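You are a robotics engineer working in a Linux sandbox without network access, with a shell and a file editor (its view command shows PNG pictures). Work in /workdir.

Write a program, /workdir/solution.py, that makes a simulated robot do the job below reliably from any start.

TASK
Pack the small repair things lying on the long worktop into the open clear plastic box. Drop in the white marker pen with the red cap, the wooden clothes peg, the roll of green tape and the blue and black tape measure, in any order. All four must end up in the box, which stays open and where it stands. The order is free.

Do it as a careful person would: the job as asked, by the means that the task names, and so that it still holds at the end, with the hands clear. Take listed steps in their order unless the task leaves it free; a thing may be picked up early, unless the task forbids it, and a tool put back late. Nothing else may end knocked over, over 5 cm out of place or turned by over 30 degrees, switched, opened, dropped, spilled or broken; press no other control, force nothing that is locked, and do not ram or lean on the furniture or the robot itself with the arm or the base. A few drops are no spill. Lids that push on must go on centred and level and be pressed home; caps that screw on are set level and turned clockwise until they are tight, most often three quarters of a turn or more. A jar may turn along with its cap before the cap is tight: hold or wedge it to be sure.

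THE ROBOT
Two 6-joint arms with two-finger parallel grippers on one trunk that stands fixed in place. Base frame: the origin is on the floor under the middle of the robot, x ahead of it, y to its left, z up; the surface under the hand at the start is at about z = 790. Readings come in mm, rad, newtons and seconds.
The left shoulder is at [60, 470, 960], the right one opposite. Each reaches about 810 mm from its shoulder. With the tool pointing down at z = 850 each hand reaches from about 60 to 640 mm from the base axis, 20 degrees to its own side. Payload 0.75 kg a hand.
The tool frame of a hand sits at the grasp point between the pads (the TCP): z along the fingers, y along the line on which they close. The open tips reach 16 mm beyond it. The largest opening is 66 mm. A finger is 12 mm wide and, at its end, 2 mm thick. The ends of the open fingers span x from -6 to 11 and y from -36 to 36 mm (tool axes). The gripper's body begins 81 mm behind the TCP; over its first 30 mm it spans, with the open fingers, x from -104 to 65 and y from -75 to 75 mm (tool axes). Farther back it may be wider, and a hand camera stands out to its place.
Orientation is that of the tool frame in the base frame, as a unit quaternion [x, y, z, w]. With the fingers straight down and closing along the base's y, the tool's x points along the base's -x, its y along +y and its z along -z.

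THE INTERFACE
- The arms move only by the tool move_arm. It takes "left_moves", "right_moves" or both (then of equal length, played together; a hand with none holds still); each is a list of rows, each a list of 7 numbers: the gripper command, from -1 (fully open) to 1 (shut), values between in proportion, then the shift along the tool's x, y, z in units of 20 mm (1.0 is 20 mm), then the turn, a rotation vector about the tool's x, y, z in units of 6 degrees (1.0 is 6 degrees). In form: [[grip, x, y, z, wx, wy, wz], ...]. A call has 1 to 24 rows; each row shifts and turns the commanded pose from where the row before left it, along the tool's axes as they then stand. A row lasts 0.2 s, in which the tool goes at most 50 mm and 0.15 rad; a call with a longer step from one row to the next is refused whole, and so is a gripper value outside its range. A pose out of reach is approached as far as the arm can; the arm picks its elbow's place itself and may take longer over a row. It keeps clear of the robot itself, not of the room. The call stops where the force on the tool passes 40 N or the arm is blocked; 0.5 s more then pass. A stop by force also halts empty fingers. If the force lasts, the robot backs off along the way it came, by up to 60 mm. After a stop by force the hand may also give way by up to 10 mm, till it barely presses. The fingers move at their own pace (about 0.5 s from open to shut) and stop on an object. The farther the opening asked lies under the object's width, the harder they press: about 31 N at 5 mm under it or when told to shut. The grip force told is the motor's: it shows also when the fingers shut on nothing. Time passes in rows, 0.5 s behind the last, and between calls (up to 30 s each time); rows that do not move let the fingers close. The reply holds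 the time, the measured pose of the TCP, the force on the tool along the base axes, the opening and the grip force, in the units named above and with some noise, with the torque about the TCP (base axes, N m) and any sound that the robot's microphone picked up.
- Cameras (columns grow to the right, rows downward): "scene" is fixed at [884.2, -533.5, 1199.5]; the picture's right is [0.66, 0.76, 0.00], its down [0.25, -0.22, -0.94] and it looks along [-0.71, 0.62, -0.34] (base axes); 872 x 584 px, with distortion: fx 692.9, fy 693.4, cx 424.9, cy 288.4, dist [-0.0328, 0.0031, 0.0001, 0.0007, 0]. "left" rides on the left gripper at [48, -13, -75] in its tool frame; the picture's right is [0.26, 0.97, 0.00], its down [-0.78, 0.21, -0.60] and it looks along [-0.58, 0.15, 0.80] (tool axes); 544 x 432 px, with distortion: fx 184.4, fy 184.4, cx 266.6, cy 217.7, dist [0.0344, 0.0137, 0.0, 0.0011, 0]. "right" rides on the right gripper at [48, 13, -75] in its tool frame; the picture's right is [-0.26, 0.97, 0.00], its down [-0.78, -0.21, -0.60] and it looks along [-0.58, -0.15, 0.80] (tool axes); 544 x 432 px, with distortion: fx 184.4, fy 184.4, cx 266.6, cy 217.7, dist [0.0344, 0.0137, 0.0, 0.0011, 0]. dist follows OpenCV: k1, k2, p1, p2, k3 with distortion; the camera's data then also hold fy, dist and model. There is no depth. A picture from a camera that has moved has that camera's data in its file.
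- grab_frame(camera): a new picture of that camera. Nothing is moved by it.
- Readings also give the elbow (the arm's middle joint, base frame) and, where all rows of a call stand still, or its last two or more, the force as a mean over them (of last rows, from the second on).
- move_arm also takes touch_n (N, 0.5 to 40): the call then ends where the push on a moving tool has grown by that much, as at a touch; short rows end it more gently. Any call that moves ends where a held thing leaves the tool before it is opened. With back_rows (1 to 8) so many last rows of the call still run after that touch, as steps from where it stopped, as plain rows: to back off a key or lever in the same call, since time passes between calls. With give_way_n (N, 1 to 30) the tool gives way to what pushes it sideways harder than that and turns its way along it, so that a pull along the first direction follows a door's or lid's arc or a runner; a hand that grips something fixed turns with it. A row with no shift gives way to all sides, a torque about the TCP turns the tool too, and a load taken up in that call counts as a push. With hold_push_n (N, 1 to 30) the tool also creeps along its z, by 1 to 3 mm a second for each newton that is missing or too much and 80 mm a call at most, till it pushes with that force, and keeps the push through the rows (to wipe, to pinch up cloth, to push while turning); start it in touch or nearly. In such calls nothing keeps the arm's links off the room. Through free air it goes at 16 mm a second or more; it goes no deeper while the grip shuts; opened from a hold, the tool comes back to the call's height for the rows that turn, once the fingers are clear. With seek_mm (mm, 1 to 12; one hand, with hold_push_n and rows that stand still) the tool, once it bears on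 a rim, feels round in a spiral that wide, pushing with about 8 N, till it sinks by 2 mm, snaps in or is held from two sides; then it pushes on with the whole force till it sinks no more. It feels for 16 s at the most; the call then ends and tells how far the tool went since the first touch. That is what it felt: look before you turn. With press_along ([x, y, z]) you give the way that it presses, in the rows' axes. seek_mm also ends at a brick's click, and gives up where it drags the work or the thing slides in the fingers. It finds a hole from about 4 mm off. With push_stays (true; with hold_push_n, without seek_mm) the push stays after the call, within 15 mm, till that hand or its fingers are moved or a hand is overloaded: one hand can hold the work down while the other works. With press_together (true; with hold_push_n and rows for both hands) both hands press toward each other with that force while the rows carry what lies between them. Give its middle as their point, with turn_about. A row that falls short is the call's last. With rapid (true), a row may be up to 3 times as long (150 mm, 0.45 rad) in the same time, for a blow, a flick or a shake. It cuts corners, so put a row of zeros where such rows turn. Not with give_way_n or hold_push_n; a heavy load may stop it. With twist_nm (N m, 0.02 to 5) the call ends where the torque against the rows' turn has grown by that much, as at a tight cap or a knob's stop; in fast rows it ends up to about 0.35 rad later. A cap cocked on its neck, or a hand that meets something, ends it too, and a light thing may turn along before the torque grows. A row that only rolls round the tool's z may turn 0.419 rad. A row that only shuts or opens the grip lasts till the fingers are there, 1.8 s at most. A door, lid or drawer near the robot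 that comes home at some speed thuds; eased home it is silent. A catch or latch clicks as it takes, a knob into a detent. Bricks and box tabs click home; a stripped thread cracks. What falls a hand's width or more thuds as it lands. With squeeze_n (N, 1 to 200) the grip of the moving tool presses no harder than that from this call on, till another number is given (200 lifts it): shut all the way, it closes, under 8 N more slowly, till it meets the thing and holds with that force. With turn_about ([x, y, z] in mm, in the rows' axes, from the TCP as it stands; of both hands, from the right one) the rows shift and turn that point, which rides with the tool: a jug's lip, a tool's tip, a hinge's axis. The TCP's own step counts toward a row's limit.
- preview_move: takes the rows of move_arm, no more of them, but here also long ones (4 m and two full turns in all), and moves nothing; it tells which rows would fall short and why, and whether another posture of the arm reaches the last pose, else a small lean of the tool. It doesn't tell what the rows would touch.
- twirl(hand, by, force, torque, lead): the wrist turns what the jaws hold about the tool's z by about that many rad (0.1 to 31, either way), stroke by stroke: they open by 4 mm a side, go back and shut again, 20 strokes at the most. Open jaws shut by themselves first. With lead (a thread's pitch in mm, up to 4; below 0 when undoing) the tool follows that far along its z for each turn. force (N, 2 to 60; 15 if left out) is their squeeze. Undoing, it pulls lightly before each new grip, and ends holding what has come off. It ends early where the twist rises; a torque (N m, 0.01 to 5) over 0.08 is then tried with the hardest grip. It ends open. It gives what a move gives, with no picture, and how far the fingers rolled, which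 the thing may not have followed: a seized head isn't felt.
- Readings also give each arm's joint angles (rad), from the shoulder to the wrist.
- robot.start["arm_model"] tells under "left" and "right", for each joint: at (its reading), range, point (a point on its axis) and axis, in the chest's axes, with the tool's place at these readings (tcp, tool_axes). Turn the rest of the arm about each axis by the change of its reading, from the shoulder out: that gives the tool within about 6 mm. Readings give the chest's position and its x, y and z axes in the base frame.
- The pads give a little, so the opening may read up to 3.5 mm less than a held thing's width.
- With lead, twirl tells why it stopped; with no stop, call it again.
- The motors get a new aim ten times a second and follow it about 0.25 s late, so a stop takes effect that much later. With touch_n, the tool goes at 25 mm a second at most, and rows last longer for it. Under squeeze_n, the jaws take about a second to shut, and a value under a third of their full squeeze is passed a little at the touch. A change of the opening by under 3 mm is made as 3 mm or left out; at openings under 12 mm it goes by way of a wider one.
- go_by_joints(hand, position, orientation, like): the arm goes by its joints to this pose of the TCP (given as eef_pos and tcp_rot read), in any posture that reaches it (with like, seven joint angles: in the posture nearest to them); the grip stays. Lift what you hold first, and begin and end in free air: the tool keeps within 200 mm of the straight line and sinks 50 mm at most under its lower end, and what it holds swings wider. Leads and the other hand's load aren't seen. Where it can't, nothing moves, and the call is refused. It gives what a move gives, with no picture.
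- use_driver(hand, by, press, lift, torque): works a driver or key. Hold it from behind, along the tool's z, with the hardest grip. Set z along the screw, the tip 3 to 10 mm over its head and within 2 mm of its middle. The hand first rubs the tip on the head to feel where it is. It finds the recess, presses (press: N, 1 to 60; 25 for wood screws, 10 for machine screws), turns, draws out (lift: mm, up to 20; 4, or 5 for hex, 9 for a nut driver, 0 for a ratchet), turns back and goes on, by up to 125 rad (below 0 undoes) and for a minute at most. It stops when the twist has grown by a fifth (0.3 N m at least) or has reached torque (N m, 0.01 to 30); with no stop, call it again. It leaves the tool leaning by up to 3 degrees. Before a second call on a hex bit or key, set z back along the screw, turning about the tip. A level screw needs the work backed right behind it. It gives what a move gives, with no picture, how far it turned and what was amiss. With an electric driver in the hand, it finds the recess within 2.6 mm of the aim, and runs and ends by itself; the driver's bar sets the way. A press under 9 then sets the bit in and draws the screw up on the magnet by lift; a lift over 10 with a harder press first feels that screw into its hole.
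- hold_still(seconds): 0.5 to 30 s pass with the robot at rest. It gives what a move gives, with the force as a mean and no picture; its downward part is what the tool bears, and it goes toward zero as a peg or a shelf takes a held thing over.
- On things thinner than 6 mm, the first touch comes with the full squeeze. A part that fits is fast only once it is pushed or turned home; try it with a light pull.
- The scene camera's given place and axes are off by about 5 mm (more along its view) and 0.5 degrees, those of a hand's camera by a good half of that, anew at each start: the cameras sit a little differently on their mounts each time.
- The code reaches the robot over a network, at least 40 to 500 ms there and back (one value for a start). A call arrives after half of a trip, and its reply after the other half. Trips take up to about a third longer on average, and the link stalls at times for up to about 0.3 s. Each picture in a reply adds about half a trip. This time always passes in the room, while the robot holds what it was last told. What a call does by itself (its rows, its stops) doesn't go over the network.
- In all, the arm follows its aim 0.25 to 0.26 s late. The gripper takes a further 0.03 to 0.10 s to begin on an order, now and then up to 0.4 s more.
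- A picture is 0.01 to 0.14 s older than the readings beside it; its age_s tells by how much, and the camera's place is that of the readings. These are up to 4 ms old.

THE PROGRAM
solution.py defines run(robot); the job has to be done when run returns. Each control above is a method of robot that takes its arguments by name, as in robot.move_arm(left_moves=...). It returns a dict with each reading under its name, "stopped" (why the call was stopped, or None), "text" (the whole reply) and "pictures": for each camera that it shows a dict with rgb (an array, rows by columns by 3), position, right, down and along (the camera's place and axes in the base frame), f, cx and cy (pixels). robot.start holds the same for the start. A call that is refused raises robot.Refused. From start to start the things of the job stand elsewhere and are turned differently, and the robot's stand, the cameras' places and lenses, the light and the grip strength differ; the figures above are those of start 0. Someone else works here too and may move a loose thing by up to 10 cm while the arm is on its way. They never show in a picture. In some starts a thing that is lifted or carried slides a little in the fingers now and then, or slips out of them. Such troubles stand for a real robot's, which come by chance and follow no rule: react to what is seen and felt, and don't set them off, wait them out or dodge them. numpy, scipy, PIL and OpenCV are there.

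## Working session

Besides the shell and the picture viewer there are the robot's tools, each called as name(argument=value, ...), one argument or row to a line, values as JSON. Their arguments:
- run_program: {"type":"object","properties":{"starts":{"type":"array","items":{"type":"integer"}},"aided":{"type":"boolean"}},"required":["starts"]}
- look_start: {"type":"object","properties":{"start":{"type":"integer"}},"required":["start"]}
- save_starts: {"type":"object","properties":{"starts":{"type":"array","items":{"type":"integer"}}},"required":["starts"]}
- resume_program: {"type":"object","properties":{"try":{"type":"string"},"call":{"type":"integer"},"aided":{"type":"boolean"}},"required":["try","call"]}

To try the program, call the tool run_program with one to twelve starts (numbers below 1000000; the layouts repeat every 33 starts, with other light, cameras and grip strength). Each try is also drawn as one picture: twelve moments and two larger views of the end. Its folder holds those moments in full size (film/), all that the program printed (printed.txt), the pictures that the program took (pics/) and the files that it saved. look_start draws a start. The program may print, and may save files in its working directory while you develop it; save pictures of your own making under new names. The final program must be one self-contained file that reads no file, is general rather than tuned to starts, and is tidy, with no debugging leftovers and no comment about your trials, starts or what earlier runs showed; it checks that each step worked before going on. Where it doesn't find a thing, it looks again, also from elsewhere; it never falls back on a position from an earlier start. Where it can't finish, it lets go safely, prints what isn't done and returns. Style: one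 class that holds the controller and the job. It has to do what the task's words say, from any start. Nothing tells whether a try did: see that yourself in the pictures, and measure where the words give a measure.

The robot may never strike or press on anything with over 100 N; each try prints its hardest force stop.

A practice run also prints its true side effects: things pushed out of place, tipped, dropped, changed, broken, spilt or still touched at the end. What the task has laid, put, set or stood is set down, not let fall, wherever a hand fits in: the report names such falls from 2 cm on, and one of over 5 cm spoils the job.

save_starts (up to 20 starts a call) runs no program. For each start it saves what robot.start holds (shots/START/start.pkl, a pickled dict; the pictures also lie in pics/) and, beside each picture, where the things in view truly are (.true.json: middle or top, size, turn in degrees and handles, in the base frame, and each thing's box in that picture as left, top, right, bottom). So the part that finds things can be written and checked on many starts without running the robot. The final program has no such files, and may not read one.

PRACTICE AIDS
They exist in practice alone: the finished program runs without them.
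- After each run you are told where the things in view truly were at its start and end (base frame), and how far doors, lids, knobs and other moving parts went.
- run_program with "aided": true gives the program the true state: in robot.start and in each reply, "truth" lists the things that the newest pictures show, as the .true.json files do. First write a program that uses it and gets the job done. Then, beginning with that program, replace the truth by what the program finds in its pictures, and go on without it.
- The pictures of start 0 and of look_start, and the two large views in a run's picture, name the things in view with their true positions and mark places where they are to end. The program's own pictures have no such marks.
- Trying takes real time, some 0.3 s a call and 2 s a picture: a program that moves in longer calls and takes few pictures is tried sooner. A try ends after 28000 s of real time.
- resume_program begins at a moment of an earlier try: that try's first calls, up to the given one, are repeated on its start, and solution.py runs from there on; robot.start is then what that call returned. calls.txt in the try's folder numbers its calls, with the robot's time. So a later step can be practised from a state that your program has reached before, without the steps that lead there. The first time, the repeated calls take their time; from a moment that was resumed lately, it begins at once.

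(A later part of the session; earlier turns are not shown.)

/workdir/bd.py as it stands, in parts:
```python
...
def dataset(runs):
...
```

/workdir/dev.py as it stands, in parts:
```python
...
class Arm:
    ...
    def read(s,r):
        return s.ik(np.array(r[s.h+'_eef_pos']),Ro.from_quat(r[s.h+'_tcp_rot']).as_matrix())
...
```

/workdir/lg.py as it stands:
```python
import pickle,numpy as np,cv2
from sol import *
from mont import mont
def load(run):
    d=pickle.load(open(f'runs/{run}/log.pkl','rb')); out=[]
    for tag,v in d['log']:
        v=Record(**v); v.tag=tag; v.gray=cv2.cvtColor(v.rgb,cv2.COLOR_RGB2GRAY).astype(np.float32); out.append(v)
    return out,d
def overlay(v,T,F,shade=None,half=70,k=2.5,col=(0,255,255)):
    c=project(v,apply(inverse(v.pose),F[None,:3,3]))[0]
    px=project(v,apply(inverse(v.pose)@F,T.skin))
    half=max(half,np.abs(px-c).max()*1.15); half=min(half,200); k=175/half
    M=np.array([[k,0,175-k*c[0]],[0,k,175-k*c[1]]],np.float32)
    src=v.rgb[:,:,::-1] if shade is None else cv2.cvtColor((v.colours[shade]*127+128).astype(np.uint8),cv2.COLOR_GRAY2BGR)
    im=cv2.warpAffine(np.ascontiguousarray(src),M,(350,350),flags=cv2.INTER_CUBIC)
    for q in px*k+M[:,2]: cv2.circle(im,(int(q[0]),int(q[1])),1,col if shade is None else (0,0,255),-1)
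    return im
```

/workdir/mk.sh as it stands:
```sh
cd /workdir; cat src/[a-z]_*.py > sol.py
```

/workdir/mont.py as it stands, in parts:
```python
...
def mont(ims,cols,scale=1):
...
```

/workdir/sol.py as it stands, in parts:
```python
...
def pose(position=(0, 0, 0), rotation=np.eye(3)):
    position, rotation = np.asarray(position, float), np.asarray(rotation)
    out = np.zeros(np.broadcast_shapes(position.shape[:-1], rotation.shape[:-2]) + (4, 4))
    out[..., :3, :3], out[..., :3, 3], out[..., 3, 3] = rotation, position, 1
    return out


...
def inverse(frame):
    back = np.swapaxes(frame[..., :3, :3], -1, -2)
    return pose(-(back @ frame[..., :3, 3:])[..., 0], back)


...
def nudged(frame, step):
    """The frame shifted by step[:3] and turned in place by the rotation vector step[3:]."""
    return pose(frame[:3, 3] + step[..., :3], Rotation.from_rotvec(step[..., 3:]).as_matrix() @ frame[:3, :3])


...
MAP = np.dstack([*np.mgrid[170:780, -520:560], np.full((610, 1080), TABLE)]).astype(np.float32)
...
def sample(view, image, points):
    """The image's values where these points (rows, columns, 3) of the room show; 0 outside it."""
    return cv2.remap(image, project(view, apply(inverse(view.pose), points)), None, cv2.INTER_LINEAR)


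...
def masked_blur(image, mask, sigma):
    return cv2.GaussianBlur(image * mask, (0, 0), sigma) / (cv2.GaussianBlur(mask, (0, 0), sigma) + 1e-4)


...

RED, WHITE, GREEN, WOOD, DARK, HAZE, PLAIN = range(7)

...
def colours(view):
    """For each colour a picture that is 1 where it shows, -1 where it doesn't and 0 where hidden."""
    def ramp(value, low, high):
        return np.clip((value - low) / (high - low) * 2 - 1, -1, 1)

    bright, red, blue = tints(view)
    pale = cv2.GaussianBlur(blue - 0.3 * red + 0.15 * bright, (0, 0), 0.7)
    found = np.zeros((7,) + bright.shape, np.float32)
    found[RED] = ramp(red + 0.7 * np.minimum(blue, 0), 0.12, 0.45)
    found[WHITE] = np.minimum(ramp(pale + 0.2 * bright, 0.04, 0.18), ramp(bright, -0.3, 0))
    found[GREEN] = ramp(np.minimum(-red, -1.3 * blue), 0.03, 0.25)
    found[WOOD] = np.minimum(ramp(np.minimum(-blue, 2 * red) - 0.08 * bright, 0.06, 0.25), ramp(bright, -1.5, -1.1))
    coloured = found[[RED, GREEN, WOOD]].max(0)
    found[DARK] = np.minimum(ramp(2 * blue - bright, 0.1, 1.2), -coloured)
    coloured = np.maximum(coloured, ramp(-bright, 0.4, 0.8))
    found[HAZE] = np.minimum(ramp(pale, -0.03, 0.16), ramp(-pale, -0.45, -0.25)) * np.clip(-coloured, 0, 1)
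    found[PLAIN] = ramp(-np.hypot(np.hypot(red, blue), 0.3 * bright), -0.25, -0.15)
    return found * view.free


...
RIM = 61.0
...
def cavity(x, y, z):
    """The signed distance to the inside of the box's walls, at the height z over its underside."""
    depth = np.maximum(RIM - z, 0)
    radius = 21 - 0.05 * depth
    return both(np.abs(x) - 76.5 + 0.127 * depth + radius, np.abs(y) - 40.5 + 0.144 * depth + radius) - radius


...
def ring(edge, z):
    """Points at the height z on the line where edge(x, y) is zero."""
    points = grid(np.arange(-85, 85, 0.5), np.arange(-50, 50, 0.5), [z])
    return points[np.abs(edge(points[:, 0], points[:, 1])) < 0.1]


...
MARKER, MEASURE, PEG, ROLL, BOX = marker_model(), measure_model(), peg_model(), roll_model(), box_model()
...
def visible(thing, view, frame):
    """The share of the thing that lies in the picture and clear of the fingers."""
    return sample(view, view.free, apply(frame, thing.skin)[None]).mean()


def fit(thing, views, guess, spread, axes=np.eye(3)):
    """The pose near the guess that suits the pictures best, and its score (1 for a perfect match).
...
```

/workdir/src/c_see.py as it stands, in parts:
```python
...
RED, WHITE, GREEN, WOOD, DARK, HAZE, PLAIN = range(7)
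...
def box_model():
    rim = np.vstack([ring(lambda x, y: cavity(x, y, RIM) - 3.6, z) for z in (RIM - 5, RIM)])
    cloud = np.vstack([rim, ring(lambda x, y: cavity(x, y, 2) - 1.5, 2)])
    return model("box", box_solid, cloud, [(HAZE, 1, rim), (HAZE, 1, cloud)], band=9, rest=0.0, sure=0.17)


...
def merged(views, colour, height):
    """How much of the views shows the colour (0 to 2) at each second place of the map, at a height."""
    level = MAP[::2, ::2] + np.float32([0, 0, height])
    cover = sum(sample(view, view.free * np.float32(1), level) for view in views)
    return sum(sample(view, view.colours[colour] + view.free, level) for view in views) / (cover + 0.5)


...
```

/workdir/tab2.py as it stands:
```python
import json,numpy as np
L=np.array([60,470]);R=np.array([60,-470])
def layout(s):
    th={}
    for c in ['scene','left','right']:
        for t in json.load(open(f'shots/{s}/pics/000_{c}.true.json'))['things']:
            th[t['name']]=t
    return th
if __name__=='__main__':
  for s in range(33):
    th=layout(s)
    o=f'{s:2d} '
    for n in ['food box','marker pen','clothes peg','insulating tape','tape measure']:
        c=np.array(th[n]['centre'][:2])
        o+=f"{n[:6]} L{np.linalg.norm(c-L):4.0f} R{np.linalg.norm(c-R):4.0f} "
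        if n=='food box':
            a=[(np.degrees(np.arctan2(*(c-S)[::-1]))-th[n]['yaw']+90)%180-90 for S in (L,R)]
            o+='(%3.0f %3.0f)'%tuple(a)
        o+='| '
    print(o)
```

View /workdir/v/a.png

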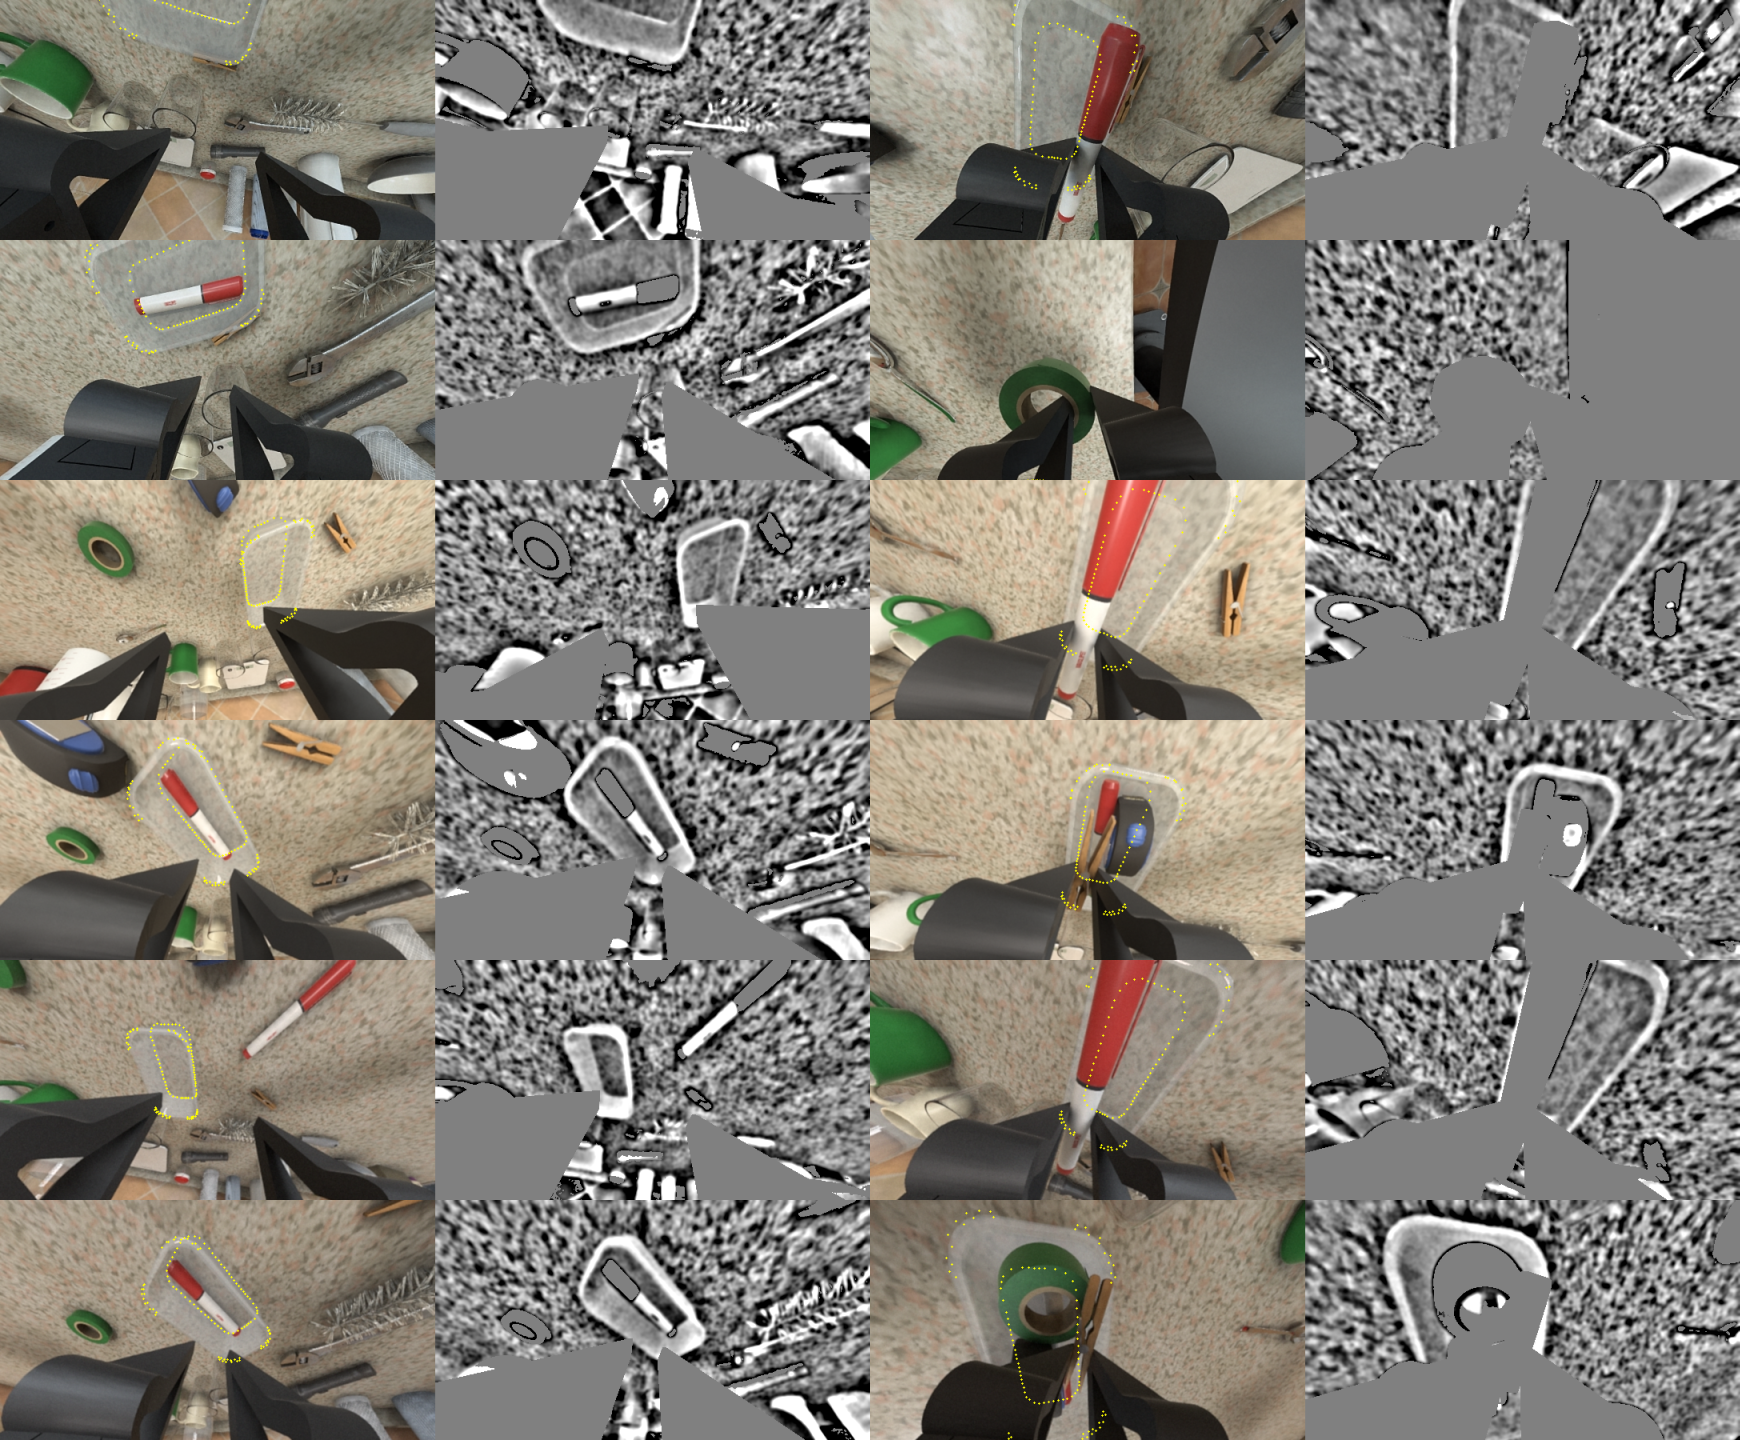

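```bash
cd /workdir && python - <<'E'
import re
s=open('src/c_see.py').read()
s=s.replace("""    coloured = np.maximum(coloured, ramp(-bright, 0.4, 0.8))
    found[HAZE] = np.minimum(ramp(pale, -0.03, 0.16), ramp(-pale, -0.45, -0.25)) * np.clip(-coloured, 0, 1)
""","""    neutral = cv2.erode(view.free * ((coloured < 0) & (bright > -0.7) & (pale < 0.5)), np.ones((3, 3))).astype(np.float32)
    found[HAZE] = ramp(masked_blur(pale, neutral, 1) - masked_blur(pale, neutral, HS), -HA, HA) * neutral
""")
s=s.replace("RED, WHITE, GREEN","HS,HA=12,0.05\nRED, WHITE, GREEN",1)
s=s.replace("points[:, 1])) < 0.1]","points[:, 1])) < 0.26]")
open('src/c_see.py','w').write(s)
E
sh mk.sh; cat > b1.py <<'E'
from bd import *
import sol,sys
runs=['010_start0']+[f'011_start{k}' for k in (1,2,3,5,6,7,8)]
D=[]
for run,vs,d,off in dataset(runs):
    for v in vs[1:60]:
        if hasattr(v,'box') and (v.k<11 or hasattr(v,'ties')) and visible(BOX,v,v.box)>0.35 and np.linalg.norm((v.pose-v.box)[:2,3])<200 and v.pose[2,3]>930: D.append(v)
print(len(D))
def err(F,G):
    e=inverse(G)@F; return e[0,3],e[1,3],np.degrees(np.arctan(e[1,0]/e[0,0]))
rng=np.random.default_rng(1)
for HS,HA,band,off in [(12,.05,9,3.6),(8,.05,6,3.6),(8,.03,6,3.6),(12,.05,6,3.6),(6,.04,4,3.6),(8,.05,6,4.6)]:
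    sol.HS,sol.HA=HS,HA; BOX.band=band
    rim = np.vstack([ring(lambda x, y: cavity(x, y, RIM) - off, z) for z in (RIM - 5, RIM)])
    cloud = np.vstack([rim, ring(lambda x, y: cavity(x, y, 2) - 1.5, 2)])
    BOX.parts=[(HAZE, 1, rim), (HAZE, 1, cloud)]
    R=[]
    for v in D[::2]:
        v.colours=colours(v)
        F,s=fit(BOX,[v],nudged(v.box,rng.normal(0,1,6)*(3,3,0,0,0,.03)),(4,4,0,0,0,.06))
        a=rng.uniform(0,6.3); _,s2=fit(BOX,[v],nudged(v.box,np.array([40*np.cos(a),40*np.sin(a),0,0,0,0])),(2,2,0,0,0,.03))
        R.append((*err(F,v.box),s,s2,bool(v.held))); del v.colours
    R=np.array(R)
    for h in(0,1):
        r=R[R[:,5]==h]; print((HS,HA,band,off),'held' if h else 'free',len(r),'|e| med',np.median(abs(r[:,:3]),0).round(1),'p90',np.percentile(abs(r[:,:3]),90,0).round(1),'max',abs(r[:,:3]).max(0).round(1),'score',np.percentile(r[:,3],[0,10,50]).round(2),'off',np.percentile(r[:,4],[50,90,100]).round(2))
E
python b1.py
```

```text
228
(12, 0.05, 9, 3.6) free 60 |e| med [1.3 1.4 0.5] p90 [2.2 2.5 1.5] max [2.7 3.9 4.7] score [0.38 0.41 0.5 ] off [0.06 0.18 0.3 ]
(12, 0.05, 9, 3.6) held 54 |e| med [1.2 0.8 0.8] p90 [2.2 1.5 2. ] max [7.3 2.6 2.9] score [0.15 0.26 0.37] off [0.05 0.14 0.32]
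(8, 0.05, 6, 3.6) free 60 |e| med [1.2 1.3 0.5] p90 [2.2 2.3 1.2] max [3.1 3.8 4.4] score [0.35 0.4  0.44] off [0.05 0.17 0.31]
(8, 0.05, 6, 3.6) held 54 |e| med [1.  0.7 0.7] p90 [2.4 1.5 1.6] max [6.5 1.8 2.9] score [0.14 0.23 0.33] off [0.06 0.19 0.3 ]
(8, 0.03, 6, 3.6) free 60 |e| med [1.4 1.3 0.6] p90 [2.3 2.3 1.2] max [3.  3.8 4.2] score [0.47 0.51 0.59] off [0.07 0.29 0.38]
(8, 0.03, 6, 3.6) held 54 |e| med [1.1 0.8 0.7] p90 [2.9 1.3 2.3] max [6.7 1.9 3. ] score [0.21 0.32 0.46] off [0.09 0.22 0.39]
(12, 0.05, 6, 3.6) free 60 |e| med [1.3 1.3 0.5] p90 [2.3 2.4 1.2] max [3.2 3.8 4.5] score [0.4  0.45 0.52] off [0.07 0.28 0.33]
(12, 0.05, 6, 3.6) held 54 |e| med [1.1 0.6 0.7] p90 [2.2 1.7 1.8] max [4.5 3.3 4. ] score [0.18 0.31 0.41] off [0.06 0.19 0.37]
(6, 0.04, 4, 3.6) free 60 |e| med [1.1 1.2 0.4] p90 [2.3 2.  1.1] max [2.9 4.  4.6] score [0.36 0.42 0.48] off [0.06 0.19 0.3 ]
(6, 0.04, 4, 3.6) held 54 |e| med [0.9 0.6 0.5] p90 [2.7 1.2 1.7] max [6.9 2.  2.4] score [0.19 0.27 0.41] off [0.07 0.24 0.31]
(8, 0.05, 6, 4.6) free 60 |e| med [0.8 1.  0.5] p90 [2.6 2.5 1.3] max [4.  5.4 7.2] score [0.34 0.39 0.45] off [0.08 0.23 0.3 ]
(8, 0.05, 6, 4.6) held 54 |e| med [1.3 0.6 0.5] p90 [3.4 1.5 1.6] max [5.8 2.7 3.6] score [0.12 0.21 0.34] off [0.05 0.22 0.28]
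```

```bash
cd /workdir && sed -i 's/^HS,HA=12,0.05$//; s/neutral, HS), -HA, HA)/neutral, 10), -0.04, 0.04)/; s/RIM) - 3.6, z)/RIM) - 4, z)/; s/band=9, rest=0.0, sure=0.17/band=7, rest=0.0, sure=0.25/' src/c_see.py && sh mk.sh && cat > q3.py <<'E'
from bd import *
ims=[]
for run in ['010_start0']+[f'011_start{k}' for k in range(1,9)]:
    vs,d=load(run); V=vs[1:11]
    for v in V: v.colours=colours(v)
    m=merged(V,PLAIN,0); prof=(m>1.1).mean(1)
    print(run,d['front'],np.round(prof[:90:4],1))
    if run[-1] in '025':
        ims.append(cv2.cvtColor((m*127).astype(np.uint8),cv2.COLOR_GRAY2BGR))
        w=sum(sample(v,v.free*np.float32(1),MAP[::2,::2]) for v in V)
        ims.append((sum(sample(v,v.rgb[:,:,::-1]*np.float32(1)*v.free[...,None],MAP[::2,::2]) for v in V)/(w[...,None]+1e-3)).astype(np.uint8))
cv2.imwrite('v/a.png',mont(ims,2,1.3))
E
python q3.py; python tab2.py | cut -c1-200 | head -36
```

```text
010_start0 270 [0.  0.  0.1 0.2 0.2 0.1 0.1 0.1 0.1 0.1 0.1 0.1 0.1 1.  1.  1.  1.  1.
 1.  1.  1.  0.9 0.9]
011_start1 270 [0.  0.  0.2 0.2 0.1 0.1 0.1 0.1 0.1 0.1 0.1 0.1 0.1 1.  1.  1.  1.  0.9
 0.9 0.8 0.8 0.9 0.9]
011_start2 224 [0.  0.  0.1 0.  0.  0.  0.  1.  0.9 0.9 0.9 0.9 0.9 0.9 0.9 0.9 0.9 0.9
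 0.9 1.  0.9 0.9 1. ]
011_start3 268 [0.  0.  0.2 0.2 0.1 0.1 0.1 0.1 0.1 0.1 0.1 0.1 0.5 1.  1.  1.  0.9 1.
 1.  1.  1.  0.9 0.9]
011_start4 274 [0.  0.  0.1 0.2 0.2 0.1 0.1 0.1 0.1 0.1 0.1 0.1 0.1 0.8 1.  1.  1.  0.9
 0.9 0.9 0.9 0.9 0.9]
011_start5 270 [0.  0.  0.  0.1 0.2 0.2 0.2 0.2 0.1 0.1 0.1 0.1 0.1 1.  1.  1.  1.  1.
 1.  1.  1.  1.  1. ]
011_start6 268 [0.  0.  0.1 0.2 0.1 0.1 0.1 0.1 0.1 0.  0.  0.  0.3 1.  1.  1.  1.  1.
 1.  0.9 0.9 0.9 0.9]
011_start7 270 [0.  0.  0.2 0.1 0.1 0.1 0.1 0.1 0.1 0.1 0.1 0.1 0.1 1.  1.  1.  1.  1.
 1.  1.  0.9 0.9 0.9]
011_start8 270 [0.  0.  0.2 0.1 0.1 0.1 0.1 0.1 0.1 0.1 0.1 0.1 0.1 1.  1.  1.  1.  1.
 0.9 0.9 0.9 0.9 0.9]
 0 food b L 631 R 656 (-51  43)| marker L 369 R 832 | clothe L 537 R 725 | insula L 773 R 429 | tape m L 608 R 511 | 
 1 food b L 588 R 676 ( 43 -42)| marker L 397 R 720 | clothe L 467 R 867 | insula L 666 R 431 | tape m L 448 R 608 | 
 2 food b L 557 R 670 ( 41 -40)| marker L 373 R 728 | clothe L 583 R 750 | insula L 730 R 354 | tape m L 534 R 481 | 
 3 food b L 616 R 663 (-59  35)| marker L 365 R 791 | clothe L 498 R 839 | insula L 675 R 454 | tape m L 486 R 597 | 
 4 food b L 663 R 618 (-21  73)| marker L 381 R 708 | clothe L 515 R 756 | insula L 830 R 374 | tape m L 526 R 554 | 
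 5 food b L 574 R 683 ( 48 -35)| marker L 372 R 754 | clothe L 498 R 804 | insula L 789 R 442 | tape m L 576 R 541 | 
 6 food b L 689 R 596 (-23  71)| marker L 413 R 673 | clothe L 415 R 812 | insula L 821 R 501 | tape m L 548 R 538 | 
 7 food b L 639 R 661 (-61  31)| marker L 447 R 712 | clothe L 526 R 818 | insula L 786 R 458 | tape m L 506 R 590 | 
 8 food b L 708 R 557 (-36  59)| marker L 507 R 709 | clothe L 512 R 833 | insula L 842 R 394 | tape m L 448 R 635 | 
 9 food b L 629 R 604 (-67  33)| marker L 455 R 732 | clothe L 487 R 825 | insula L 826 R 436 | tape m L 559 R 510 | 
10 food b L 633 R 572 ( 19 -58)| marker L 408 R 688 | clothe L 645 R 732 | insula L 785 R 429 | tape m L 480 R 682 | 
11 food b L 662 R 643 (-81  11)| marker L 466 R 786 | clothe L 559 R 750 | insula L 779 R 511 | tape m L 574 R 538 | 
12 food b L 618 R 539 ( 37 -35)| marker L 463 R 663 | clothe L 563 R 684 | insula L 856 R 253 | tape m L 590 R 473 | 
13 food b L 648 R 566 ( 60 -19)| marker L 437 R 735 | clothe L 496 R 844 | insula L 741 R 428 | tape m L 631 R 444 | 
14 food b L 649 R 682 (-35  55)| marker L 335 R 886 | clothe L 460 R 943 | insula L 736 R 547 | tape m L 486 R 691 | 
15 food b L 562 R 685 ( 62 -20)| marker L 340 R 748 | clothe L 409 R 868 | insula L 844 R 481 | tape m L 637 R 485 | 
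16 food b L 705 R 641 (-62  26)| marker L 498 R 767 | clothe L 665 R 810 | insula L 861 R 459 | tape m L 538 R 564 | 
17 food b L 669 R 578 ( 57 -26)| marker L 350 R 826 | clothe L 445 R 744 | insula L 764 R 330 | tape m L 478 R 579 | 
18 food b L 632 R 612 ( 46 -36)| marker L 424 R 742 | clothe L 539 R 780 | insula L 677 R 352 | tape m L 393 R 668 | 
19 food b L 744 R 607 (-15  73)| marker L 430 R 833 | clothe L 612 R 775 | insula L 880 R 418 | tape m L 551 R 609 | 
20 food b L 622 R 522 ( 29 -40)| marker L 319 R 781 | clothe L 565 R 737 | insula L 791 R 414 | tape m L 465 R 563 | 
21 food b L 665 R 706 ( 56 -38)| marker L 460 R 891 | clothe L 589 R 827 | insula L 784 R 400 | tape m L 591 R 539 | 
22 food b L 596 R 655 ( 32 -51)| marker L 394 R 655 | clothe L 396 R 746 | insula L 695 R 444 | tape m L 561 R 514 | 
23 food b L 614 R 716 (-42  47)| marker L 381 R 789 | clothe L 494 R 860 | insula L 721 R 481 | tape m L 602 R 521 | 
24 food b L 636 R 572 ( 33 -44)| marker L 368 R 734 | clothe L 426 R 871 | insula L 767 R 390 | tape m L 442 R 604 | 
25 food b L 573 R 674 (-15  83)| marker L 331 R 807 | clothe L 380 R 898 | insula L 684 R 423 | tape m L 525 R 546 | 
26 food b L 672 R 661 ( 50 -41)| marker L 369 R 797 | clothe L 525 R 745 | insula L 848 R 470 | tape m L 581 R 618 | 
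27 food b L 697 R 582 ( 46 -40)| marker L 404 R 727 | clothe L 465 R 792 | insula L 899 R 444 | tape m L 453 R 598 | 
28 food b L 683 R 524 (-50  52)| marker L 461 R 850 | clothe L 519 R 754 | insula L 845 R 518 | tape m L 483 R 621 | 
29 food b L 649 R 569 ( 53 -26)| marker L 323 R 749 | clothe L 464 R 631 | insula L 742 R 367 | tape m L 652 R 416 | 
30 food b L 644 R 623 ( 32 -52)| marker L 379 R 739 | clothe L 488 R 704 | insula L 818 R 367 | tape m L 580 R 560 | 
31 food b L 714 R 652 (-26  61)| marker L 456 R 685 | clothe L 485 R 844 | insula L 882 R 471 | tape m L 661 R 450 | 
32 food b L 610 R 634 ( 63 -19)| marker L 348 R 797 | clothe L 566 R 800 | insula L 766 R 455 | tape m L 423 R 649 | 
```

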